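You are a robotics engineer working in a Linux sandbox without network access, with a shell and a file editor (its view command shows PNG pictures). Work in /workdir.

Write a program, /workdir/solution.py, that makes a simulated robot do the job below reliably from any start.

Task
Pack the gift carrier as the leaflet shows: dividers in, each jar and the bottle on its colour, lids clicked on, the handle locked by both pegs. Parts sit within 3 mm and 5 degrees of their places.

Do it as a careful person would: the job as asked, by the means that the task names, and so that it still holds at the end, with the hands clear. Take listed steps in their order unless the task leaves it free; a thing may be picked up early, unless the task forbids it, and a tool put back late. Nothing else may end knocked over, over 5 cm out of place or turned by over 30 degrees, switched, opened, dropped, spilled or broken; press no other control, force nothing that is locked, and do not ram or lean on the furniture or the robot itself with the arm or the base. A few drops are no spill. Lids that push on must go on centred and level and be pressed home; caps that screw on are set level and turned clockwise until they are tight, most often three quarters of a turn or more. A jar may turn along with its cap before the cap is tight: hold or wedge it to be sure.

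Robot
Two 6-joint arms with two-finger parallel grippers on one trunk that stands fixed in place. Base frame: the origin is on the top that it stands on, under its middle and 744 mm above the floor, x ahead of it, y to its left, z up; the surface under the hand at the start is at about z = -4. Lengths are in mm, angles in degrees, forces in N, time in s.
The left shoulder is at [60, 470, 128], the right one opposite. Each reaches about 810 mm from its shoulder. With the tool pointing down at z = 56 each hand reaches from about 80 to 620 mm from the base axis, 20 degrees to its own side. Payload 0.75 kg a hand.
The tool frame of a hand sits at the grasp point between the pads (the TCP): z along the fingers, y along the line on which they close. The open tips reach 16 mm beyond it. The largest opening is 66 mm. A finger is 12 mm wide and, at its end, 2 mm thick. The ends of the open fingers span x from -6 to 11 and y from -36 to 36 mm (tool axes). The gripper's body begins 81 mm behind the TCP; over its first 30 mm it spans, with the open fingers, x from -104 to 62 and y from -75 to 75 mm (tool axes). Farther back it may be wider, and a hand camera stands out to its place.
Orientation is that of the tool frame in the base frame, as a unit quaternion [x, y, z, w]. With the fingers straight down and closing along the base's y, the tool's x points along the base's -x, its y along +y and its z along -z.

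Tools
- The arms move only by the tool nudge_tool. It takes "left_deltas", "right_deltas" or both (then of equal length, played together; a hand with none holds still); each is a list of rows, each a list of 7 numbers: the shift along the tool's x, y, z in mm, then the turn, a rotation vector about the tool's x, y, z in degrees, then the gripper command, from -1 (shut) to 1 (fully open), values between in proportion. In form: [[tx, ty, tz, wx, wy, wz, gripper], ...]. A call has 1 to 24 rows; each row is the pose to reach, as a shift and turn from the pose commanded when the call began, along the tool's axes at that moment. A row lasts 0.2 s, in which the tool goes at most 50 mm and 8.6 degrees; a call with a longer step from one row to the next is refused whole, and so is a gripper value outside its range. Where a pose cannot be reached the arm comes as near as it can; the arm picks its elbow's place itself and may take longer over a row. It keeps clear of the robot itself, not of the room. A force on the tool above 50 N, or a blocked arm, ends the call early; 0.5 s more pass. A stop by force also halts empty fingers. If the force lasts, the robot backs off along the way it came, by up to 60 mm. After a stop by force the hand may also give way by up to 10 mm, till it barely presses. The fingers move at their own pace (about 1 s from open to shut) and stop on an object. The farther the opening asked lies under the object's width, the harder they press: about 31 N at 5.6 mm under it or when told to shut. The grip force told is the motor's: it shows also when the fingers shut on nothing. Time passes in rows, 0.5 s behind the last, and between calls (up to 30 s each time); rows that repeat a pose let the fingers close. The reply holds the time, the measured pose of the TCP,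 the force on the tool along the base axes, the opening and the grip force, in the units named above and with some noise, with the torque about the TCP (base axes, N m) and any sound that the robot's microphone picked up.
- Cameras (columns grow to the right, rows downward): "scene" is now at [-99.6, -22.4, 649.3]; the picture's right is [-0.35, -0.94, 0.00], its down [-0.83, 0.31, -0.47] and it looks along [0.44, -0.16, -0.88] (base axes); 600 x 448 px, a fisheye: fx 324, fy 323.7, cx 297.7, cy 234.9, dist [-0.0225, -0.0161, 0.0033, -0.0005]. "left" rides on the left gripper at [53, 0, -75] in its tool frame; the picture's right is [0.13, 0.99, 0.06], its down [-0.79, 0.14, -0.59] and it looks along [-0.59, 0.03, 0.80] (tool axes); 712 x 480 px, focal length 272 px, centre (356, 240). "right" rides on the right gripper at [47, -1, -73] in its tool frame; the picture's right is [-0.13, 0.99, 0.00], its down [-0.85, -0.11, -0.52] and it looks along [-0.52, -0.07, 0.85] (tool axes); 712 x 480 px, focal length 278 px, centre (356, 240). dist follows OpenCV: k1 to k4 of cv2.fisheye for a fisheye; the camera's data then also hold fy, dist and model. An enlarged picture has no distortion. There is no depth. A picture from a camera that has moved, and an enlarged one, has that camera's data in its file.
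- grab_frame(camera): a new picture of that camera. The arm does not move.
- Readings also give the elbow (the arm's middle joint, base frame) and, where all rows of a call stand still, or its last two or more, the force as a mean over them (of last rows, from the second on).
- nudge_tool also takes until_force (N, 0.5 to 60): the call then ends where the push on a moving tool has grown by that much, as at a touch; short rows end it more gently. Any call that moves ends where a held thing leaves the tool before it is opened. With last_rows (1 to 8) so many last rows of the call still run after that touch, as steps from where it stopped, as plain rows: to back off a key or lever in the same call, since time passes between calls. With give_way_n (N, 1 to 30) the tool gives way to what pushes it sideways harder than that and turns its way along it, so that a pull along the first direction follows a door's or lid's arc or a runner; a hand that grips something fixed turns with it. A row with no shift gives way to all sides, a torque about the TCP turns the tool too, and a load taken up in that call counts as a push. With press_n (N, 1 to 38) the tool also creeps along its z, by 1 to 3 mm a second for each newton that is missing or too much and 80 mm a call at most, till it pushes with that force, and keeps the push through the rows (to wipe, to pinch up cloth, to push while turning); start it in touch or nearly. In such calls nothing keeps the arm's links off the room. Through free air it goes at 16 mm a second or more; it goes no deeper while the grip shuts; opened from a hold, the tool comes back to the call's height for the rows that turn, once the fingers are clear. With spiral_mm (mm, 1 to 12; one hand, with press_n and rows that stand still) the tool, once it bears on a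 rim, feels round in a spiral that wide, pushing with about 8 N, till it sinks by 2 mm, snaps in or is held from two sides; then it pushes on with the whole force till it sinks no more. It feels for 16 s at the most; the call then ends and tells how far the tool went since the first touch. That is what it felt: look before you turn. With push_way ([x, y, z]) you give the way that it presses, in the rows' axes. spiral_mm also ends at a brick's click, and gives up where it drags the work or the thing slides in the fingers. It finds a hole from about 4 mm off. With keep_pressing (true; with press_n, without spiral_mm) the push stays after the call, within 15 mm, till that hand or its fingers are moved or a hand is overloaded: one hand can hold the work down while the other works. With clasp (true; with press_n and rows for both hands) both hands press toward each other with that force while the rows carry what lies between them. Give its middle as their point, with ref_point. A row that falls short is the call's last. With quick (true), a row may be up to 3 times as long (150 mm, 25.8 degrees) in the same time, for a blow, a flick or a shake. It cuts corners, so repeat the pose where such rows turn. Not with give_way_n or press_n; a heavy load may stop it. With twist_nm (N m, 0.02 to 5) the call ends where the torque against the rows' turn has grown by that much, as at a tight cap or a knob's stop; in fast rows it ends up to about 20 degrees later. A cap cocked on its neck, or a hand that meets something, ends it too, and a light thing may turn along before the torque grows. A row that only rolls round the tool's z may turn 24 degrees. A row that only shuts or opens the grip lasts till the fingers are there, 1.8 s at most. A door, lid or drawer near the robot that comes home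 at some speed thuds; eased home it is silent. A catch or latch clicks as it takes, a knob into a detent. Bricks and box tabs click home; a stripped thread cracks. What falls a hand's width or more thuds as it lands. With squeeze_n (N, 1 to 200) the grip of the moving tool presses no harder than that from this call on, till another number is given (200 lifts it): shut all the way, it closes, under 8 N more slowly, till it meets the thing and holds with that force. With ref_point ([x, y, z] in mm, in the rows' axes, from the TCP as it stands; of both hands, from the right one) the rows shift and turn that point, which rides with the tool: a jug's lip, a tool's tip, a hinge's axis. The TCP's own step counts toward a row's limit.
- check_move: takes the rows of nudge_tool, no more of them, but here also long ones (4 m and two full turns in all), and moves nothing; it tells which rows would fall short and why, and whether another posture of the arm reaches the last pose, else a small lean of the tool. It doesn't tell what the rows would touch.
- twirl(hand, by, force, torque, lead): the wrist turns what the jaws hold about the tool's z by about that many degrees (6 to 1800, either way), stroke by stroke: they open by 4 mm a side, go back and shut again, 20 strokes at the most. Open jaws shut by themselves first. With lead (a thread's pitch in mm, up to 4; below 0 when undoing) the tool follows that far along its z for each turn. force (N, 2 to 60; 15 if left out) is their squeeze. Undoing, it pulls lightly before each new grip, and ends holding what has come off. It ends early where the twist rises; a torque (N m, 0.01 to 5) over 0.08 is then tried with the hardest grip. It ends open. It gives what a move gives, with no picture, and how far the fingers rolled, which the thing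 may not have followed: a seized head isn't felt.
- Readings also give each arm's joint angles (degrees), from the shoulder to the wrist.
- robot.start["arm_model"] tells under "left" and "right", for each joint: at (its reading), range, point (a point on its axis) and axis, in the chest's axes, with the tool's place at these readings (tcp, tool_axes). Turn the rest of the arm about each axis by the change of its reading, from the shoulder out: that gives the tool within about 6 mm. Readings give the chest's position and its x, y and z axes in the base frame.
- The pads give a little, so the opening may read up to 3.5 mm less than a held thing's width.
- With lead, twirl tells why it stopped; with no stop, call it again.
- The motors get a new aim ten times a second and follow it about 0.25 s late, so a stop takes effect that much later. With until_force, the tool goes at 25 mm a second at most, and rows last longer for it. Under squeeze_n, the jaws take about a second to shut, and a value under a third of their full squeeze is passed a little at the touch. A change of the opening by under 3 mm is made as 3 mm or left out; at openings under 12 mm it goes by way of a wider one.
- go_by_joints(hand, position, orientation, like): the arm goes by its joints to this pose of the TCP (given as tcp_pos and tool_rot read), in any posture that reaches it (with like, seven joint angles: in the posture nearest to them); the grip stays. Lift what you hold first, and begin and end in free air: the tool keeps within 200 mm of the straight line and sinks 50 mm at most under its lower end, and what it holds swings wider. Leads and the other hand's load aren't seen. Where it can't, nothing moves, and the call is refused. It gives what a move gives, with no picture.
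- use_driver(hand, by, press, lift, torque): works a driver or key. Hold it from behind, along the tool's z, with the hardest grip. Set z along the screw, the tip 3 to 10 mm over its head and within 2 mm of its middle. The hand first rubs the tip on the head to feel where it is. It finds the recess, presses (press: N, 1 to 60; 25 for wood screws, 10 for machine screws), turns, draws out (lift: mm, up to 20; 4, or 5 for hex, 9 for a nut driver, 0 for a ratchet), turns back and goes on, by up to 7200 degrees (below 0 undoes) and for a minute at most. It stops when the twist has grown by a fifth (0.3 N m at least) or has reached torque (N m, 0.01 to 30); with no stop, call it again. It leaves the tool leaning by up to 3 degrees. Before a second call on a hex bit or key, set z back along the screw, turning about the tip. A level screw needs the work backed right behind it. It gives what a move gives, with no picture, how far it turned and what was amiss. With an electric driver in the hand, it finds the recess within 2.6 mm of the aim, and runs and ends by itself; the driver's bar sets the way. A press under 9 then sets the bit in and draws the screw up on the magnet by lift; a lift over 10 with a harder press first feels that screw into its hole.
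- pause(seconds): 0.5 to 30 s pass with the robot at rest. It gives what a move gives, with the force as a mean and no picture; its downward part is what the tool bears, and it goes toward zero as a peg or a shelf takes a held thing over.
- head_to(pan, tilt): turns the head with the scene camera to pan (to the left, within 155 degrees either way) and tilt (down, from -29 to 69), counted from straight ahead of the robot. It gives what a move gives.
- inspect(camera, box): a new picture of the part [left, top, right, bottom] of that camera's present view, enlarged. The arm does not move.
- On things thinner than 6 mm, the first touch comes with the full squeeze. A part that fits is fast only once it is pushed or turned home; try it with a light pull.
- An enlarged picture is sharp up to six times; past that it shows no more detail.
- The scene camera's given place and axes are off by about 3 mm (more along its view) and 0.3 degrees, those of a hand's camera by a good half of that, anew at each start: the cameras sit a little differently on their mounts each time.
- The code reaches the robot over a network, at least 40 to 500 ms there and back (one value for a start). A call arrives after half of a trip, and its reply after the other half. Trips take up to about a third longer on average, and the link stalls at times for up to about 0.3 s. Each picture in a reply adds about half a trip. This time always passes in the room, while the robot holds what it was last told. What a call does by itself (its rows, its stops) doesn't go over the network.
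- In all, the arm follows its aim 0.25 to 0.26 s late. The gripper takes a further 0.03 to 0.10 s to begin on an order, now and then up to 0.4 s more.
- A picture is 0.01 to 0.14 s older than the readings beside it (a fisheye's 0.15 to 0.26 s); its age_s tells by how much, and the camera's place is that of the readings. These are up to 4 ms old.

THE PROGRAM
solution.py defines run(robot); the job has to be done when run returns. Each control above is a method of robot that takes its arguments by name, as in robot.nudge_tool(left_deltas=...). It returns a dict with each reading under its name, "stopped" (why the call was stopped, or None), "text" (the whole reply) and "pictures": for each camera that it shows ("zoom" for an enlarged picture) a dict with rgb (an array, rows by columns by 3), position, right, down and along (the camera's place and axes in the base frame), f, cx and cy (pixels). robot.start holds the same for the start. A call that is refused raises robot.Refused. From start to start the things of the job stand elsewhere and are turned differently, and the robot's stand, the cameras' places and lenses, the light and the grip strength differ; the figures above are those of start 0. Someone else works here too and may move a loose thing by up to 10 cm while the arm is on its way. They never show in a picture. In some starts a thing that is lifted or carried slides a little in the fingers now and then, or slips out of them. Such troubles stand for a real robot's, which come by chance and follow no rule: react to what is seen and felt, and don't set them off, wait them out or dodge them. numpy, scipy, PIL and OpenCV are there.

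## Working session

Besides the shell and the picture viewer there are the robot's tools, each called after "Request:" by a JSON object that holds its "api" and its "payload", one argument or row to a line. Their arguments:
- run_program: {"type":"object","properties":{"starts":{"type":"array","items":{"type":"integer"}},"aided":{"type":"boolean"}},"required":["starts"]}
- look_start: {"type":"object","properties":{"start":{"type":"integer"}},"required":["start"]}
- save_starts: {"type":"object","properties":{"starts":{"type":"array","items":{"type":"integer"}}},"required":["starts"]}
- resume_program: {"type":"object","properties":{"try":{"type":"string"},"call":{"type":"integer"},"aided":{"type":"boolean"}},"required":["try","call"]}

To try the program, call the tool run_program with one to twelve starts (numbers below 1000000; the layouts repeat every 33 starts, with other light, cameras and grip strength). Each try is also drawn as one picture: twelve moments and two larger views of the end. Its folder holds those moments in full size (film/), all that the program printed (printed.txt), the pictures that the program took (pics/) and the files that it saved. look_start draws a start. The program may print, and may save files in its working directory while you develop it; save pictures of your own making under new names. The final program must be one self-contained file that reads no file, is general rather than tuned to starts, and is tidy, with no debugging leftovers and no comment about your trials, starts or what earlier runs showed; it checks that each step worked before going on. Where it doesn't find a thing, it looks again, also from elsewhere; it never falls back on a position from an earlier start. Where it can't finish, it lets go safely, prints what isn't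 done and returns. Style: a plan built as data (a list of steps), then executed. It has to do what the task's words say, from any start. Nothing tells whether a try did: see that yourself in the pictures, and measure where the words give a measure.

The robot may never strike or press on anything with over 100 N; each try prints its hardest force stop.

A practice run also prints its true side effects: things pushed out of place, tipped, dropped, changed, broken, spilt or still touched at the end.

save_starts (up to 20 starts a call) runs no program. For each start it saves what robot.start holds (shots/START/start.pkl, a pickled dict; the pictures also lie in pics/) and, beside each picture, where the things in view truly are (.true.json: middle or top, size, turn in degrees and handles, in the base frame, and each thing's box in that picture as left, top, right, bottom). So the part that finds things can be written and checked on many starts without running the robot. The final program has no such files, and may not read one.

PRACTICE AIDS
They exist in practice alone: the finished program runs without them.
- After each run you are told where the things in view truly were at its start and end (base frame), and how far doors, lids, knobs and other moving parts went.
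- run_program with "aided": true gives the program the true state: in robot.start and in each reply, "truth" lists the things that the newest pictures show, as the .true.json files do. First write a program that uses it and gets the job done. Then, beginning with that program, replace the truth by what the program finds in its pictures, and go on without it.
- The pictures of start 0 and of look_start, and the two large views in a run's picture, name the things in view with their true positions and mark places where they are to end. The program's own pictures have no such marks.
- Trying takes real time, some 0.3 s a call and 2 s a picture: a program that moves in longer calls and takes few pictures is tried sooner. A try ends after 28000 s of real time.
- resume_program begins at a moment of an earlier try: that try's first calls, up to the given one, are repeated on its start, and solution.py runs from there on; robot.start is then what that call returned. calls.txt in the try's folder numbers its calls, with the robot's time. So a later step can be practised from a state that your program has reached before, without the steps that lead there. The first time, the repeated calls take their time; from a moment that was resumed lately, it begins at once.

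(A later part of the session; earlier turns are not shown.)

```bash
cd /workdir && ls -la . src exp && cat src/a_geom.py src/b_shapes.py
```

```text
.:
total 120
drwxr-xr-x  9 agent agent  4096 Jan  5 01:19 .
drwxr-xr-x 22 root  root   4096 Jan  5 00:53 ..
-rw-r--r--  1 agent agent   728 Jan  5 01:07 dev.py
-rw-r--r--  1 agent agent  3026 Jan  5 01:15 devcal.py
drwxr-xr-x  2 agent agent  4096 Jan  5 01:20 exp
-rw-r--r--  1 agent agent  1857 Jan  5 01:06 kin.py
-rw-r--r--  1 agent agent   770 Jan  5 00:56 mont.py
drwxr-xr-x  2 agent agent  4096 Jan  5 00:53 pics
-rw-r--r--  1 agent agent  2238 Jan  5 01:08 refine.py
drwxr-xr-x 21 agent agent  4096 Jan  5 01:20 runs
drwxr-xr-x 27 agent agent  4096 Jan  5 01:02 shots
-rw-r--r--  1 agent agent 10166 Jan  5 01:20 solution.py
drwxr-xr-x  2 agent agent  4096 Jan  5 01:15 src
drwxr-xr-x  3 agent agent  4096 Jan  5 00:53 start0
-rw-r--r--  1 agent agent   821 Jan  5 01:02 stats.py
-rw-r--r--  1 agent agent   491 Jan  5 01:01 t1.py
-rw-r--r--  1 agent agent  1168 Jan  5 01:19 t10.py
-rw-r--r--  1 agent agent   528 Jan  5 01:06 t2.py
-rw-r--r--  1 agent agent   220 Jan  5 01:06 t3.py
-rw-r--r--  1 agent agent   241 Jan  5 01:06 t4.py
-rw-r--r--  1 agent agent  3030 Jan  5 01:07 t5.py
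-rw-r--r--  1 agent agent  1937 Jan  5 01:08 t6.py
-rw-r--r--  1 agent agent   617 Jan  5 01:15 t7.py
-rw-r--r--  1 agent agent   798 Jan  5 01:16 t8.py
-rw-r--r--  1 agent agent   474 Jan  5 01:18 t9.py
drwxr-xr-x  2 agent agent  4096 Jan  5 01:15 tmp
-rw-r--r--  1 agent agent  2362 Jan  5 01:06 util.py

exp:
total 28
drwxr-xr-x 2 agent agent 4096 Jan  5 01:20 .
drwxr-xr-x 9 agent agent 4096 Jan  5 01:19 ..
-rw-r--r-- 1 agent agent 1901 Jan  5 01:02 e1.py
-rw-r--r-- 1 agent agent  498 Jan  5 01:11 e2.py
-rw-r--r-- 1 agent agent 3016 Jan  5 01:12 e3.py
-rw-r--r-- 1 agent agent 3012 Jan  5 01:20 e4.py
-rw-r--r-- 1 agent agent 2834 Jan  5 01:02 lib0.py

src:
total 36
drwxr-xr-x 2 agent agent 4096 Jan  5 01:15 .
drwxr-xr-x 9 agent agent 4096 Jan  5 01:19 ..
-rw-r--r-- 1 agent agent 1632 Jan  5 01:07 a_geom.py
-rw-r--r-- 1 agent agent 4149 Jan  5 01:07 b_shapes.py
-rw-r--r-- 1 agent agent 9332 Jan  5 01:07 c_fit.py
-rw-r--r-- 1 agent agent 2688 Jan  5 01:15 d_kin.py
import itertools

import cv2
import numpy as np
from scipy import ndimage
from scipy.linalg import block_diag
from scipy.optimize import linear_sum_assignment
from scipy.spatial.transform import Rotation

cv2.setNumThreads(1)

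# ---------------------------------------------------------------- geometry (mm, degrees)

RAD = np.pi / 180
EX, EY, EZ = np.eye(3)
norm = np.linalg.norm
inv = np.linalg.inv


def rot(vector):
    """Rotation matrix of a rotation vector."""
    return cv2.Rodrigues(np.asarray(vector, float) * RAD)[0]


def rotvec(R):
    return Rotation.from_matrix(R[:3, :3]).as_rotvec() / RAD


def rx(a):
    return rot([a, 0, 0])


def ry(a):
    return rot([0, a, 0])


def rz(a):
    return rot([0, 0, a])


def pose(R=None, p=(0, 0, 0)):
    T = np.eye(4)
    if R is not None:
        T[:3, :3] = R
    T[:3, 3] = p
    return T


def shift(x=0.0, y=0.0, z=0.0):
    return pose(p=(x, y, z))


def apply(T, points):
    return np.asarray(points, float) @ T[:3, :3].T + T[:3, 3]


def twist(x):
    """The pose of a shift x[:3] and a turn x[3:]."""
    return pose(rot(x[3:]), x[:3])


def between(A, B):
    """Shift and turn that lead from pose A to pose B, along A's axes."""
    D = inv(A) @ B
    return np.concatenate([D[:3, 3], rotvec(D)])


def heading(T):
    return np.arctan2(T[1, 0], T[0, 0]) / RAD


def lean(T):
    return np.arccos(np.clip(T[2, 2], -1, 1)) / RAD


def wrap(a, period=360.0):
    return (a + period / 2) % period - period / 2


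def unit(v):
    return v / (norm(v, axis=-1, keepdims=True) + 1e-12)


def spread(*sigmas):
    return np.diag(np.square(sigmas).astype(float) + 1e-8)


# ---------------------------------------------------------------- shapes of the parts

class Shape:
    """Edges to look for, and boxes and drums that hide what is behind them.

    A loop that runs anticlockwise has polarity +1 if it is brighter inside."""

    def __init__(self, step=4.0):
        self.step = step
        self.points, self.tangents = np.zeros((0, 3)), np.zeros((0, 3))
        self.polarity = np.zeros(0)
        self.boxes = np.zeros((0, 2, 3))
        self.drums = np.zeros((0, 3))
        self.flanks = np.zeros((0, 3))

    def add(self, points, tangents, polarity):
        self.points = np.vstack([self.points, points])
        self.tangents = np.vstack([self.tangents, np.broadcast_to(tangents, points.shape)])
        self.polarity = np.append(self.polarity, np.full(len(points), polarity))

    def line(self, a, b, polarity=0, step=None):
        a, b = np.array(a, float), np.array(b, float)
        n = max(2, round(norm(b - a) / (step or self.step)))
        t = (np.arange(n) + 1) / (n + 1)
        self.add(a + t[:, None] * (b - a), unit(b - a), polarity)

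    def loop(self, corners, polarity=0, step=None):
        for a, b in zip(corners, [*corners[1:], corners[0]]):
            self.line(a, b, polarity, step)

    def rectangle(self, x0, x1, y0, y1, z, polarity=0, step=None):
        self.loop([(x0, y0, z), (x1, y0, z), (x1, y1, z), (x0, y1, z)], polarity, step)

    def circle(self, radius, z, polarity=0, centre=(0, 0), n=32):
        a = (np.arange(n) + 0.5) * 2 * np.pi / n
        out = np.stack([np.cos(a), np.sin(a), 0 * a], 1)
        self.add(radius * out + [*centre, z], np.cross(EZ, out), polarity)

    def box(self, x0, x1, y0, y1, z0, z1):
        corners = np.sort([[x0, y0, z0], [x1, y1, z1]], axis=0)
        self.boxes = np.concatenate([self.boxes, corners[None]])

    def drum(self, radius, z0, z1, flanks=True):
        self.drums = np.vstack([self.drums, [radius, z0, z1]])
        if flanks:
            self.flanks = np.vstack([self.flanks, [radius, z0, z1]])

    def scaled(self, k):
        other = Shape()
        other.tangents, other.polarity = self.tangents, self.polarity
        for name in ("points", "boxes", "drums", "flanks"):
            setattr(other, name, getattr(self, name) * k)
        return other

    def edges(self, eye):
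        """Points, tangents and polarities, with the drums' outlines as seen from eye."""
        points, tangents, polarity = [self.points], [self.tangents], [self.polarity]
        far, bearing = np.hypot(eye[0], eye[1]), np.arctan2(eye[1], eye[0])
        for radius, z0, z1 in self.flanks:
            if far > 1.15 * radius:
                z = np.linspace(z0, z1, max(4, int((z1 - z0) / 4)) + 2)[1:-1]
                for side in (-1, 1):
                    a = bearing + side * np.arccos(radius / far)
                    points.append(np.stack([0 * z + radius * np.cos(a), 0 * z + radius * np.sin(a), z], 1))
                    tangents.append(np.tile(EZ, (len(z), 1)))
                    polarity.append(0 * z)
        return np.vstack(points), np.vstack(tangents), np.concatenate(polarity)

    def hides(self, eye, points, grow):
        """Which of the points lie behind this shape, made larger by grow."""
        d = points - eye + 1e-9
        hidden = np.zeros(len(points), bool)
        if len(self.boxes):
            a = (self.boxes[:, 0] - grow - eye)[:, :, None] / d.T
            b = (self.boxes[:, 1] + grow - eye)[:, :, None] / d.T
            enter, leave = np.minimum(a, b).max(1), np.maximum(a, b).min(1)
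            hidden |= ((enter < leave) & (enter < 1) & (leave > 0)).any(0)
        for radius, z0, z1 in self.drums:
            a, b = (z0 - grow - eye[2]) / d[:, 2], (z1 + grow - eye[2]) / d[:, 2]
            dd = (d[:, :2] ** 2).sum(1)
            mid = -(d[:, :2] @ eye[:2]) / dd
            half = np.sqrt(np.maximum(mid ** 2 - (eye[:2] @ eye[:2] - (radius + grow) ** 2) / dd, 0))
            enter = np.maximum(np.minimum(a, b), mid - half)
            leave = np.minimum(np.maximum(a, b), mid + half)
            hidden |= (enter < leave) & (enter < 1) & (leave > 0)
        return hidden
```

```bash
cd /workdir && cat src/c_fit.py src/d_kin.py
```

```text
# ---------------------------------------------------------------- fitting shapes to pictures

class Frame:
    """A pose relative to a parent frame, or to the world."""

    def __init__(self, T, parent=None):
        self.T, self.parent = T, parent

    @property
    def W(self):
        return self.T if self.parent is None else self.parent.W @ self.T

    def chain(self):
        return [self] + (self.parent.chain() if self.parent else [])

    def attach(self, parent):
        W = self.W
        self.T, self.parent = (inv(parent.W) @ W if parent else W), parent


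class Thing(Frame):
    def __init__(self, kind, shape, T, colour=None):
        super().__init__(T)
        self.kind, self.shape, self.colour = kind, shape, colour


def camera_pose(picture):
    u, _, v = np.linalg.svd(np.array([picture["right"], picture["down"], picture["along"]]).T)
    return pose(u @ v, picture["position"])


class View:
    """A picture without distortion, the frame of its camera, and a mask of what the robot hides."""

    def __init__(self, picture, frame):
        self.rgb = np.ascontiguousarray(picture["rgb"])
        self.soft = cv2.GaussianBlur(self.rgb.astype(np.float32), (0, 0), 0.7)
        self.f, self.centre = picture["f"], np.array([picture["cx"], picture["cy"]]) - 0.5
        self.size = np.array(self.rgb.shape[1::-1])
        self.frame = frame
        self.mask = np.zeros(self.rgb.shape[:2], np.uint8)

    def project(self, points):
        c = apply(inv(self.frame.W), points)
        return self.centre + self.f * c[..., :2] / np.maximum(c[..., 2:], 1e-3)

    def on_level(self, uv, z):
        """Where the rays through these pixels meet the level z."""
        W = self.frame.W
        xy = (np.asarray(uv, float) - self.centre) / self.f
        d = xy @ W[:3, :2].T + W[:3, 2]
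        return W[:3, 3] + d * ((z - W[2, 3]) / d[..., 2])[..., None]

    def shows(self, uv, border=3):
        inside = ((uv > border) & (uv < self.size - 1 - border)).all(-1)
        u, v = np.moveaxis(np.clip(uv + 0.5, 0, self.size - 1).astype(int), -1, 0)
        return inside & (self.mask[v, u] == 0)

    def sample(self, uv):
        uv = np.asarray(uv, np.float32)
        grid = uv.reshape(len(uv), -1, 2)
        values = cv2.remap(self.soft, grid, None, cv2.INTER_LINEAR, borderMode=cv2.BORDER_REPLICATE)
        return values.reshape(*uv.shape[:-1], 3)


def visible_edges(view, thing, others):
    """World points, tangents and polarities of the edges of a thing that a view shows."""
    eye, W = view.frame.W[:3, 3], thing.W
    local_eye = apply(inv(W), eye)
    points, tangents, polarity = thing.shape.edges(local_eye)
    world, tangents = apply(W, points), tangents @ W[:3, :3].T
    across = norm(np.cross(tangents, unit(world - eye)), axis=1) > 0.25
    keep = np.flatnonzero(view.shows(view.project(world)) & across)
    keep = keep[~thing.shape.hides(local_eye, points[keep], -0.25)]
    for other in others:
        if other is not thing and len(keep):
            back = inv(other.W)
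            grow = -0.25 if thing.chain()[-1] is other.chain()[-1] else 1.0
            keep = keep[~other.shape.hides(apply(back, eye), apply(back, world[keep]), grow)]
    return world[keep], tangents[keep], polarity[keep]


class Probes:
    """Short search lines across the edges that things should have in a view."""

    def __init__(self, view, things, others, frames):
        found = [visible_edges(view, thing, others) for thing in things]
        self.view = view
        self.owner = np.concatenate([np.full(len(f[0]), i) for i, f in enumerate(found)])
        points, tangents, self.polarity = (np.concatenate(part) for part in zip(*found))
        self.uv = view.project(points)
        self.along = unit(view.project(points + 0.1 * tangents) - self.uv)
        self.normal = np.stack([self.along[:, 1], -self.along[:, 0]], 1)
        camera = view.frame.W
        c = apply(inv(camera), points)
        slope = np.column_stack([self.normal, -(self.normal * c[:, :2]).sum(1) / c[:, 2]])
        slope = (slope * (view.f / c[:, 2:])) @ camera[:3, :3].T
        self.per_mm = norm(slope, axis=1)
        self.J = np.zeros((len(points), 6 * len(frames)))
        for k, frame in enumerate(frames):
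            sign = np.array([frame in thing.chain() for thing in things], float) - (frame in view.frame.chain())
            W = frame.W
            turn = np.cross(points - W[:3, 3], slope) * RAD
            self.J[:, 6 * k:6 * k + 6] = sign[self.owner, None] * np.hstack([slope @ W[:3, :3], turn @ W[:3, :3]])

    def scan(self, reach):
        """Strength (0 to 1) and exact offset of the edges on each line, within reach pixels."""
        steps = np.arange(-reach - 2, reach + 3)
        if not len(self.uv):
            return np.zeros((2, 0, 2 * reach + 1))
        line = self.uv[:, None] + steps[:, None] * self.normal[:, None]
        colour = sum(self.view.sample(line + t * self.along[:, None]) for t in (-1.5, 0, 1.5)) / 3
        change = colour[:, 2:] - colour[:, :-2]
        level = (colour[:, 2:] + colour[:, :-2]) / 2 + 20
        size = norm(change, axis=2)
        relative = change / level
        light = relative.mean(2)
        contrast = np.sqrt(light ** 2 + 4 * relative.var(2))[:, 1:-1]
        before, here, after = size[:, :-2], size[:, 1:-1], size[:, 2:]
        peak = (here > before) & (here >= after) & self.view.shows(line[:, 2:-2], 2)
        offset = steps[2:-2] + np.clip(0.5 * (after - before) / (2 * here - before - after + 1e-6), -0.5, 0.5)
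        strength = peak * contrast ** 2 / (contrast ** 2 + 0.12 ** 2)
        strength *= np.where(light[:, 1:-1] * self.polarity[:, None] < 0, 0.3, 1.0)
        return strength, offset


def search(J, strength, prior, rng):
    """The change of pose, out of the prior's range, that brings most probes onto edges."""
    reach = strength.shape[1] // 2
    rows = np.arange(len(J))[:, None]
    root = np.linalg.cholesky(prior)
    A = J @ root
    gain, axes = np.linalg.eigh(A.T @ A / len(A))
    gain = np.sqrt(np.maximum(gain, 1e-9))
    blur = max(1.0, gain.max() / 3)
    pool, width = np.zeros((len(prior), 1)), 1.3 * np.ones_like(gain)
    while True:
        kernel = -0.5 * (np.arange(-int(3 * blur), int(3 * blur) + 1) / blur) ** 2
        soft = np.exp(ndimage.grey_dilation(np.log(strength + 1e-4), structure=kernel[None]))
        soft[:, [0, -1]] = 0
        parents = pool[:, rng.integers(pool.shape[1], size=700)]
        pool = np.hstack([pool, parents + axes @ (width[:, None] * rng.normal(size=parents.shape))])
        at = np.clip(A @ pool + reach + 0.5, 0, 2 * reach).astype(int)
        score = soft[rows, at].mean(0) - 0.003 * (pool ** 2).sum(0)
        pool = pool[:, np.argsort(-score)[:20]]
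        if blur <= 0.9:
            return root @ pool[:, 0]
        width = np.minimum(0.9 * blur / gain, 0.8)
        blur = max(0.9, 0.6 * blur)


def fit(views, things, priors, others=(), coarse=True):
    """Move the frames in priors (frame: covariance along its own axes) till the things' edges
    lie on the edges in the views. Gives the new covariances, and for each thing the share of
    its probes that found an edge and their number."""
    frames, rng = list(priors), np.random.default_rng(0)
    start = [frame.T.copy() for frame in frames]
    prior = block_diag(*priors.values())
    pull = inv(prior)
    others = list(dict.fromkeys([*things, *others]))

    def move(x):
        for k, frame in enumerate(frames):
            frame.T = frame.T @ twist(x[6 * k:6 * k + 6])

    for stage in ["search"] * coarse + [(2.0, 1.4, 1.0), (1.0, 0.8, 0.7, 0.7)]:
        probes = [Probes(view, things, others, frames) for view in views]
        J = np.vstack([p.J for p in probes])
        if len(J) < 6:
            return dict(priors), {thing: (0.0, 0) for thing in things}
        if stage == "search":
            reach = int(np.clip(3 * np.sqrt(np.percentile(((J @ prior) * J).sum(1), 90)) + 3, 6, 70))
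            strength = np.vstack([p.scan(reach)[0] for p in probes])
            some = rng.permutation(len(J))[:400]
            move(search(J[some], strength[some], prior, rng))
            continue
        strength, offset = (np.vstack(part) for part in zip(*(p.scan(7) for p in probes)))
        slack = np.hypot(1.0, 0.2 * np.concatenate([p.per_mm for p in probes]))
        gone = np.concatenate([between(T, frame.T) for T, frame in zip(start, frames)])
        x = np.zeros(len(prior))
        for sigma in stage:
            for _ in range(2):
                miss = (offset - (J @ x)[:, None]) / (sigma * slack[:, None])
                like = strength * np.exp(-0.5 * miss ** 2)
                total = like.sum(1) + 1e-9
                trust = total / (total + 0.12)
                weight = trust / slack ** 2
                H = J.T @ (J * weight[:, None]) + pull
                x = np.linalg.solve(H, J.T @ (weight * (like * offset).sum(1) / total) - pull @ gone)
        move(x)
    owner = np.concatenate([p.owner for p in probes])
    counts = np.bincount(owner, minlength=len(things))
    shares = np.bincount(owner, total > 0.15, len(things)) / np.maximum(counts, 1)
    after = inv(H)
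    return ({frame: after[6 * k:6 * k + 6, 6 * k:6 * k + 6] for k, frame in enumerate(frames)},
            {thing: (shares[i], counts[i]) for i, thing in enumerate(things)})


# ---------------------------------------------------------------- the arms' kinematics

SIDES = {"left": 1, "right": -1}
UPPER, CRANK, FORE, HAND = 300.0, 60.0, 300.0, 199.7


def shoulder(side):
    return np.array([60.0, 470.0 * SIDES[side], 128.0])


def linkage(side, q):
    """Tool pose, and a point on each joint's axis and its direction."""
    waist = rz(q[0])
    upper = waist @ ry(q[1])
    fore = upper @ ry(q[2]) @ rz(q[3])
    hand = fore @ ry(q[4]) @ rz(q[5])
    base = shoulder(side)
    elbow = base + upper @ [CRANK, 0, UPPER]
    wrist = elbow + FORE * fore[:, 2]
    return (pose(hand, wrist + HAND * hand[:, 2]), np.array([base, base, elbow, wrist, wrist, wrist]),
            np.array([EZ, waist[:, 1], waist[:, 1], fore[:, 2], fore[:, 1], hand[:, 2]]))


def forward(side, q):
    return linkage(side, q)[0]


def inverse(side, T):
    """Joint angles, elbow up, for one tool pose or many."""
    w = T[..., :3, 3] - HAND * T[..., :3, 2] - shoulder(side)
    a, d, bend = np.hypot(CRANK, UPPER), norm(w, axis=-1), np.arctan2(CRANK, UPPER)
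    q0 = np.arctan2(w[..., 1], w[..., 0])
    q1 = (np.arctan2(np.hypot(w[..., 0], w[..., 1]), w[..., 2]) - bend
          - np.arccos(np.clip((a * a + d * d - FORE ** 2) / (2 * a * d), -1, 1)))
    q2 = np.pi + bend - np.arccos(np.clip((a * a + FORE ** 2 - d * d) / (2 * a * FORE), -1, 1))
    y = np.stack([-np.sin(q0), np.cos(q0), 0 * q0], -1)
    z = np.stack([np.cos(q0) * np.sin(q1 + q2), np.sin(q0) * np.sin(q1 + q2), np.cos(q1 + q2)], -1)
    M = np.stack([np.cross(y, z), y, z], -2) @ T[..., :3, :3]
    return np.stack([q0, q1, q2, np.arctan2(M[..., 1, 2], M[..., 0, 2]),
                     np.arccos(np.clip(M[..., 2, 2], -1, 1)), np.arctan2(M[..., 2, 1], -M[..., 2, 0])], -1) / RAD


def jacobian(side, q):
    """Shift and turn of the tool, along the base's axes, for one degree of each joint."""
    T, points, axes = linkage(side, q)
    return np.vstack([np.cross(axes, T[:3, 3] - points).T * RAD, axes.T])


def gravity(side, q):
    """Rough torque of the arm's own weight on each joint (N m)."""
    _, points, axes = linkage(side, q)
    torque = np.zeros(6)
    for weight, centre, joints in ((8, (points[1] + points[2]) / 2, 2), (7, (points[2] + points[3]) / 2, 3),
                                   (9, points[3] + 80 * axes[5], 6)):
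        torque[:joints] += 1e-3 * weight * (np.cross(EZ, centre - points) * axes).sum(1)[:joints]
    return torque


def true_joints(side, q, errors):
    """Where the joints are when they read q: errors holds offsets, give under load and gains."""
    return q + errors[:6] + errors[6:12] * gravity(side, q) + errors[12:18] * (q - [0, 15, 85, 0, 80, 0]) / 90
```

```bash
cd /workdir && cat dev.py refine.py devcal.py t5.py t8.py util.py exp/lib0.py
```

```text
import os
os.environ['OPENBLAS_NUM_THREADS']='1'
import glob,pickle,sys,time,json
for _f in sorted(glob.glob('/workdir/src/*.py')): exec(compile(open(_f).read(),_f,'exec'))
from mont import mont
np.set_printoptions(precision=2,suppress=True,linewidth=200,floatmode='fixed',sign=' ')
def draw(view,things,others=(),k=1,col=(0,255,0),im=None):
    if im is None:
        im=view.rgb[:,:,::-1].copy(); im[view.mask>0]=im[view.mask>0]//2+np.uint8([60,0,0])
        if k!=1: im=cv2.resize(im,None,fx=k,fy=k,interpolation=cv2.INTER_CUBIC)
    for t in things:
        P,_,_=visible_edges(view,t,[*things,*others])
        for u in (view.project(P)+0.5)*k-0.5: cv2.circle(im,(int(round(u[0])),int(round(u[1]))),1,col,-1)
    return im
from dev import *
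def refine(make,D,free,obs,iters=4,sig=1.0):
    """obs: list of (views, thing, scale, priors, others); frames in priors are marginalised."""
    D=dict(D)
    for it in range(iters):
        H=np.eye(len(free))*0.05;g=np.zeros(len(free));sh=[];rs=[]
        S0=make(**D);Sd=[make(**{**D,n:D[n]+1e-4}) for n in free]
        for views,thing,k,priors,others in obs:
            thing.shape=S0.scaled(k)
            if priors:
                c,q=fit(views,[thing],priors,others,coarse=False);sh.append(q[thing][0])
            A=[];b=[];w=[]
            for v in views:
                p=Probes(v,[thing],[thing,*others],list(priors))
                if len(p.uv)<3: continue
                eye=apply(inv(thing.W),v.frame.W[:3,3])
                allp=thing.shape.edges(eye)[0];alluv=v.project(apply(thing.W,allp))
                idx=np.argmin(((p.uv[:,None]-alluv[None])**2).sum(2),1)
                Jp=[]
                for S in Sd:
                    pp=S.scaled(k).edges(eye)[0]
                    Jp.append(((v.project(apply(thing.W,pp[idx]))-p.uv)*p.normal).sum(1)/1e-4 if len(pp)==len(allp) else 0*idx)
                st,off=p.scan(7);slack=np.hypot(1,0.2*p.per_mm)
                like=st*np.exp(-0.5*(off/(sig*slack[:,None]))**2);tot=like.sum(1)+1e-9
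                A.append(np.hstack([np.array(Jp).T,p.J]));b.append((like*off).sum(1)/tot);w.append(tot/(tot+0.12)/slack**2)
            if not A: continue
            A=np.vstack(A);b=np.concatenate(b);w=np.concatenate(w);n=len(free);rs.append(np.sqrt((w*b*b).sum()/w.sum()))
            F=A.T@(A*w[:,None]);f=A.T@(w*b)
            if priors:
                K=F[:n,n:]@inv(F[n:,n:]+inv(block_diag(*priors.values())))
                H+=F[:n,:n]-K@F[n:,:n];g+=f[:n]-K@f[n:]
            else: H+=F;g+=f
        x=np.linalg.solve(H,g)
        for n,d in zip(free,x): D[n]+=d
    print(' '.join('%s=%.2f(%.2f)'%(n,D[n],s) for n,s in zip(free,np.sqrt(np.diag(inv(H))))),'share %.2f rms %.2f'%(np.mean(sh) if sh else 0,np.mean(rs)))
    return D
def darkmask(v):
    g=cv2.GaussianBlur(v.rgb,(0,0),2).astype(float)
    v.mask=cv2.dilate(cv2.morphologyEx(((g.max(2)<70)&(g[...,0]<g[...,2]+14)).astype(np.uint8),cv2.MORPH_OPEN,np.ones((7,7))),np.ones((11,11)))
from refine import *
from t5 import carrier_shape,D0
from scipy.optimize import least_squares
D0.update(gw=4.75,s0=105,s1=112.6,sr=18.8,sz=10.35,hz=28.7,hw=4,hh=4)
CS=carrier_shape(**D0)
def calib(L,gain=0.2,verbose=True):
    tr=[t for t in L[0]['r']['truth'] if t['name']=='gift carrier'][0];k=tr['size'][0]/238
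    car=Thing('carrier',CS.scaled(k),pose(rz(tr['yaw']),[*tr['centre'][:2],tr['foot_top_z'][0]]))
    obs=[];C={}
    for s in SIDES:
        Cs=[inv(e['read'])@camera_pose(e['p']) for e in L if e['kind']=='pic' and e['cam']==s]
        C[s]=Cs[0]@twist(np.mean([between(Cs[0],c) for c in Cs],0))
    for e in L:
        if e.get('tag') in('kin','sock'):
            s=e['cam'];v=View(e['p'],Frame(camera_pose(e['p'])));darkmask(v)
            q=inverse(s,v.frame.T@inv(C[s]))
            fit([v],[car],{v.frame:spread(8,8,8,3,3,3)});c,sh=fit([v],[car],{v.frame:spread(3,3,3,1,1,1)})
            if sh[car][0]>0.8: obs.append((s,q,inv(car.T)@v.frame.T,inv(np.linalg.cholesky(c[v.frame]+spread(.15,.15,.15,.04,.04,.04)))))
    pri=np.array([1,1,1,1,.002]+2*([.7,.7,.7,2,2,2]+[0,.05,.15,.3,.3,0]+[gain]*6+[2,2,2,.2,.2,.2]))
    def tool(x,s,q): return forward(s,true_joints(s,q,x[5:].reshape(2,-1)[int(s=='right')]))
    def mount(x,s): return twist(x[5:].reshape(2,-1)[int(s=='right')][18:])@C[s]
    def res(u,raw=False):
        x=u*pri;out=[]
        for s,q,rel,Wt in obs:
            r=between(car.T@pose(rz(x[3]),x[:3])@pose(rel[:3,:3],rel[:3,3]*(1+x[4])),tool(x,s,q)@mount(x,s));out.append(r if raw else Wt@r)
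        return np.array(out) if raw else np.concatenate(out+[u])
    u=least_squares(res,0*pri,method='lm').x;x=u*pri
    if verbose: print(len(obs),x[:5],'\n',x[5:].reshape(2,-1),'\n',res(u,True).std(0))
    car.T=car.T@pose(rz(x[3]),x[:3])
    cam=Frame(np.eye(4))
    for e in L:
        if e['kind']=='pic':
            s=e['cam']
            if s=='scene': e['v']=View(e['p'],Frame(camera_pose(e['p']),cam))
            else: e['v']=View(e['p'],Frame(mount(x,s),Frame(tool(x,s,inverse(s,camera_pose(e['p'])@inv(C[s]))))))
            if e.get('tag')=='grip': e['tool']=tool(x,'right',inverse('right',e['read']))
    fit([e['v'] for e in L if e.get('tag')=='car'],[car],{cam:spread(5,5,5,.3,.3,.3)})
    return car
def pv(v,T,ur,vr,res=0.2,grid=10,gamma=1):
    us=np.arange(ur[0],ur[1],res);vs=np.arange(vr[1],vr[0],-res)
    X=T[:3,3]+us[None,:,None]*T[:3,0]+vs[:,None,None]*T[:3,1]
    uv=v.project(X).astype(np.float32)
    o=cv2.remap(v.rgb,uv[...,0],uv[...,1],cv2.INTER_CUBIC)[:,:,::-1]
    o=np.ascontiguousarray((255*(o/255)**gamma).astype(np.uint8))
    for u in np.arange(np.ceil(ur[0]/grid)*grid,ur[1],grid):
        cv2.putText(o,'%d'%u,(int((u-ur[0])/res)-8,10),0,0.35,(255,255,255))
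        for w in np.arange(np.ceil(vr[0]/grid)*grid,vr[1],grid): cv2.drawMarker(o,(int(round((u-ur[0])/res)),int(round((vr[1]-w)/res))),(255,255,0),0,4)
    for w in np.arange(np.ceil(vr[0]/grid)*grid,vr[1],grid): cv2.putText(o,'%d'%w,(0,int((vr[1]-w)/res)+4),0,0.35,(255,255,255))
    return o
from dev import *
import kin
D0=dict(ox=96,oy=65,ix=86,iy=56,gd=5,gw=4.8,sx=119,sy=20,s0=105.2,s1=112.8,sw=12.8,h=44,fl=10,sr=19,sz=10.2,bot=0,hz=24,hw=3.8,hh=3.8)
def carrier_shape(ox,oy,ix,iy,gd,gw,sx,sy,s0,s1,sw,h,fl,sr,sz,bot,hz,hw,hh):
    s=Shape(5)
    half=[(ox,-oy),(ox,-sy),(sx,-sy),(sx,sy),(ox,sy),(ox,oy)]
    outer=half+[(-x,-y) for x,y in half]
    s.loop([(x,y,h) for x,y in outer],1); s.loop([(x,y,bot) for x,y in outer],0,10)
    for x,y in outer:
        if (abs(x),abs(y))!=(ox,sy): s.line((x,y,bot),(x,y,h),0,8)
    half=[(ix,-iy),(ix,-gw),(ix+gd,-gw),(ix+gd,gw),(ix,gw),(ix,iy)]
    for c in (30,-30): half+=[(c+gw,iy),(c+gw,iy+gd),(c-gw,iy+gd),(c-gw,iy)]
    s.loop([(x,y,h) for x,y in half]+[(-x,-y,h) for x,y in half],-1)
    s.box(-ox,ox,-oy,oy,bot,fl)
    for k in(-1,1):
        s.rectangle(*sorted((k*s0,k*s1)),-sw,sw,h,-1,3)
        s.loop([(k*sx,k*y,hz+z) for y,z in[(-hw,-hh),(hw,-hh),(hw,hh),(-hw,hh)]],-1,2.5)
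        s.box(k*ox,k*sx,-sy,sy,bot,h);s.box(k*(ix+gd),k*ox,-oy,oy,bot,h);s.box(-ox,ox,k*(iy+gd),k*oy,bot,h)
        for a,b in[(-ox,-30-gw),(-30+gw,30-gw),(30+gw,ox)]: s.box(a,b,k*iy,k*oy,bot,h)
        for m in(-1,1): s.box(k*ix,k*ox,m*gw,m*oy,bot,h)
        for c in(-60,0,60): s.circle(sr,sz,0,(c,30*k),20)
    return s
if __name__=='__main__':
  out={}
  for run in ['005_start0','005_start33','005_start7']:
    L=pickle.load(open(f'runs/{run}/log.pkl','rb'))
    tr=[t for t in L[0]['r']['truth'] if t['name']=='gift carrier'][0]
    k=tr['size'][0]/238
    car=Thing('carrier',carrier_shape(**D0).scaled(k),pose(rz(tr['yaw']),[*tr['centre'][:2],tr['foot_top_z'][0]]))
    V=[View(e['p'],Frame(camera_pose(e['p']))) for e in L if e.get('tag')=='car']
    T0=car.T.copy();t=time.time()
    c,q=fit(V,[car],{car:spread(3,3,4,.5,.5,1)})
    print(run,between(T0,car.T),np.sqrt(np.diag(c[car])),q[car],time.time()-t)
    ims=[];res=[]
    for e in L:
        if e.get('tag') in('kin','step'):
            tool=Frame(e['read'].copy());cam=Frame(inv(e['read'])@camera_pose(e['p']),tool);v=View(e['p'],cam)
            g=cv2.GaussianBlur(v.rgb,(0,0),2).astype(float)
            v.mask=cv2.dilate(cv2.morphologyEx(((g.max(2)<70)&(g[...,0]<g[...,2]+14)).astype(np.uint8),cv2.MORPH_OPEN,np.ones((7,7))),np.ones((11,11)))
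            t=time.time()
            fit([v],[car],{tool:spread(6,6,6,3,3,3)})
            c,q=fit([v],[car],{tool:spread(3,3,3,1,1,1)})
            E=tool.T@inv(e['read'])
            if run=='005_start0' and e['tag']=='kin':print(e['cam'][0],kin.canon(e['cam'],e['q']).round().astype(int),tool.T[:3,3]-e['read'][:3,3],rotvec(E),between(e['read'],tool.T)[3:],'%.2f %d'%q[car])
            ims.append(draw(v,[car]));res.append(dict(side=e['cam'],tag=e['tag'],q=e['q'],read=e['read'],true=tool.T,cov=c[tool],share=q[car][0],cam=camera_pose(e['p']),camtrue=cam.W,cmd=e.get('cmd')))
    out[run]=dict(car=car.T,k=k,res=res)
    print(time.time()-t,np.sort([r['share'] for r in res])[:8])
  mont(ims[0:60:10],'tmp/m.png',3,0.8)
  pickle.dump(out,open('tmp/kin.pkl','wb'))
from devcal import *
P,carT=pickle.load(open('tmp/close.pkl','rb'))
V=[View(e['p'],Frame(e['W'])) for e in P]
z0=carT[2,3]
def facing(v,xy):
    d=unit(np.array([*(np.array(xy)-v.frame.W[:2,3]),0]));u=np.cross(d,EZ)
    return pose(np.array([u,EZ,np.cross(u,EZ)]).T,[*xy,z0])
if __name__=='__main__':
    ims=[pv(V[i],facing(V[i],xy),(-35,35),(-20,105),0.2,10,0.7) for i,xy in[(29,(271,-283)),(31,(212,-359)),(4,(271,-283)),(4,(212,-359)),(41,(112,-66))]]
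    mont(ims,'tmp/m.png',5)
    a=cv2.imread('tmp/m.png')
    ims=[pv(V[35],pose(rz(102),[192,-188,z0+16]),(-28,28),(-20,20),0.1,5),pv(V[24],carT@shift(119)@pose(np.array([EY,EZ,EX]).T),(-25,25),(0,48),0.12,5),cv2.resize(V[38].rgb[:,:,::-1],None,fx=.83,fy=.83)]
    mont(ims,'tmp/m.png',3)
    mont([a,cv2.imread('tmp/m.png')],'tmp/m.png',1)
import numpy as np, cv2, json, pickle, glob
def loadpic(path):
    path=path.replace('.png','').replace('.json','')
    p=json.load(open(path+'.json'))
    for k in ['position','right','down','along','dist']:
        if k in p: p[k]=np.array(p[k],float)
    p['rgb']=cv2.imread(path+'.png')[:,:,::-1].copy()
    return p
def camR(p):
    R=np.array([p['right'],p['down'],p['along']]).T
    u,s,v=np.linalg.svd(R); return u@v
def proj(p,X):
    c=(np.asarray(X,float)-p['position'])@camR(p)
    if p.get('model')=='fisheye':
        r=np.hypot(c[...,0],c[...,1])+1e-9; th=np.arctan2(r,c[...,2]); k=p['dist']
        t=th*(1+k[0]*th**2+k[1]*th**4+k[2]*th**6+k[3]*th**8)
        return np.stack([p['cx']+p['f']*t*c[...,0]/r,p['cy']+p['fy']*t*c[...,1]/r],-1)
    return np.stack([p['cx']+p['f']*c[...,0]/c[...,2],p['cy']+p['f']*c[...,1]/c[...,2]],-1)
def back(p,uv,z):
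    uv=np.asarray(uv,float)
    d=np.stack([(uv[...,0]-p['cx'])/p['f'],(uv[...,1]-p['cy'])/p['f'],np.ones(uv.shape[:-1])],-1)@camR(p).T
    return p['position']+d*((z-p['position'][2])/d[...,2])[...,None]
def ortho(p,z,x0=-200,x1=700,y0=-750,y1=750,res=2.5):
    xs=np.arange(x1,x0,-res);ys=np.arange(y1,y0,-res)
    X,Y=np.meshgrid(xs,ys,indexing='ij')
    uv=proj(p,np.stack([X,Y,0*X+z],-1)).astype(np.float32)
    return cv2.remap(p['rgb'],uv[...,0],uv[...,1],cv2.INTER_LINEAR)
def truth(s):
    T={}
    for c in ['scene','left','right']:
        for t in json.load(open(f'shots/{s}/pics/000_{c}.true.json'))['things']:
            T[(t['name'],tuple(t['centre']))]=t
    return list(T.values())
def plane_view(p,O,U,V,ur,vr,res=0.2,grid=10):
    us=np.arange(ur[0],ur[1],res);vs=np.arange(vr[1],vr[0],-res)
    X=np.array(O,float)+us[None,:,None]*np.array(U,float)+vs[:,None,None]*np.array(V,float)
    uv=proj(p,X).astype(np.float32)
    o=cv2.remap(p['rgb'],uv[...,0],uv[...,1],cv2.INTER_CUBIC)[:,:,::-1].copy()
    if grid:
        for u in np.arange(np.ceil(ur[0]/grid)*grid,ur[1],grid):
            cv2.putText(o,'%d'%u,(int((u-ur[0])/res)-8,10),0,0.35,(255,255,255))
            for v in np.arange(np.ceil(vr[0]/grid)*grid,vr[1],grid):
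                cv2.drawMarker(o,(int(round((u-ur[0])/res)),int(round((vr[1]-v)/res))),(255,255,0),0,4)
        for v in np.arange(np.ceil(vr[0]/grid)*grid,vr[1],grid): cv2.putText(o,'%d'%v,(0,int((vr[1]-v)/res)+4),0,0.35,(255,255,255))
    return o
import numpy as np, pickle, time
from scipy.spatial.transform import Rotation as Ro
def rx(a): return Ro.from_euler('x',a,degrees=True).as_matrix()
def ry(a): return Ro.from_euler('y',a,degrees=True).as_matrix()
def rz(a): return Ro.from_euler('z',a,degrees=True).as_matrix()
def pose(R,p):
    T=np.eye(4);T[:3,:3]=R;T[:3,3]=p;return T
inv=np.linalg.inv
def rv(R): return Ro.from_matrix(R[:3,:3]).as_rotvec(degrees=True)
def ex(v): return Ro.from_rotvec(v,degrees=True).as_matrix()
def down(yaw,tilt=0): return rz(yaw)@ry(180-tilt)
def proj(p,X):
    d=np.array(X,float)-p['position']; c=np.array([d@p['right'],d@p['down'],d@p['along']])
    if p.get('model')=='fisheye':
        r=np.hypot(c[0],c[1]); th=np.arctan2(r,c[2]); k=p['dist']
        t=th*(1+k[0]*th**2+k[1]*th**4+k[2]*th**6+k[3]*th**8)
        return np.array([p['cx']+p['f']*t*c[0]/r,p['cy']+p['fy']*t*c[1]/r])
    return np.array([p['cx']+p['f']*c[0]/c[2],p['cy']+p['f']*c[1]/c[2]])
LOG=[]
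def log(kind,**k):
    LOG.append(dict(kind=kind,**k)); 
def save(): pickle.dump(LOG,open('log.pkl','wb'))
def slim(r): return {k:v for k,v in r.items() if k not in('pictures',)}
class Arm:
    def __init__(s,robot,side):
        s.robot=robot;s.side=side;s.r=robot.start;s.cmd=s.read();s.grip=1.0
    def read(s): return pose(Ro.from_quat(s.r[s.side+'_tool_rot']).as_matrix(),s.r[s.side+'_tcp_pos'])
    def joints(s,T):
        s.r=s.robot.go_by_joints(hand=s.side,position=T[:3,3].tolist(),orientation=Ro.from_matrix(T[:3,:3]).as_quat().tolist())
        s.cmd=s.read() if s.r['stopped'] else T.copy()
        log('joints',side=s.side,cmd=s.cmd,r=slim(s.r))
    def rows(s,Ts,**k):
        for i in range(0,len(Ts),24):
            rows=[]
            for T in Ts[i:i+24]:
                D=inv(s.cmd)@T; rows.append([*D[:3,3],*rv(D),s.grip])
            s.r=s.robot.nudge_tool(**{s.side+'_deltas':np.array(rows).tolist()},**k)
            s.cmd=s.read() if s.r['stopped'] else T.copy()
            log('move',side=s.side,cmd=T.copy(),r=slim(s.r),k=k)
            if s.r['stopped']: print('STOP',s.r['stopped']);break
        return s.r
    def line(s,T,v=40,w=8,hold=0,**k):
        A=s.cmd;d=T[:3,3]-A[:3,3];a=rv(A[:3,:3].T@T[:3,:3])
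        n=int(max(1,np.ceil(np.linalg.norm(d)/v),np.ceil(np.linalg.norm(a)/w)))
        return s.rows([pose(A[:3,:3]@ex(a*i/n),A[:3,3]+d*i/n) for i in range(1,n+1)]+[T]*hold,**k)
    def err(s):
        M=s.read();return np.round(M[:3,3]-s.cmd[:3,3],1),np.round(rv(M[:3,:3]@s.cmd[:3,:3].T),1)
def pic(robot,cam,box=None,tag=None,**k):
    r=robot.grab_frame(camera=cam) if box is None else robot.inspect(camera=cam,box=[int(b) for b in box])
    p=r['pictures'][cam if box is None else 'zoom']
    log('pic',cam=cam,p=p,r=slim(r),tag=tag,**k)
    return p
def thing(robot,name): return [t for t in robot.start['truth'] if t['name']==name]
```

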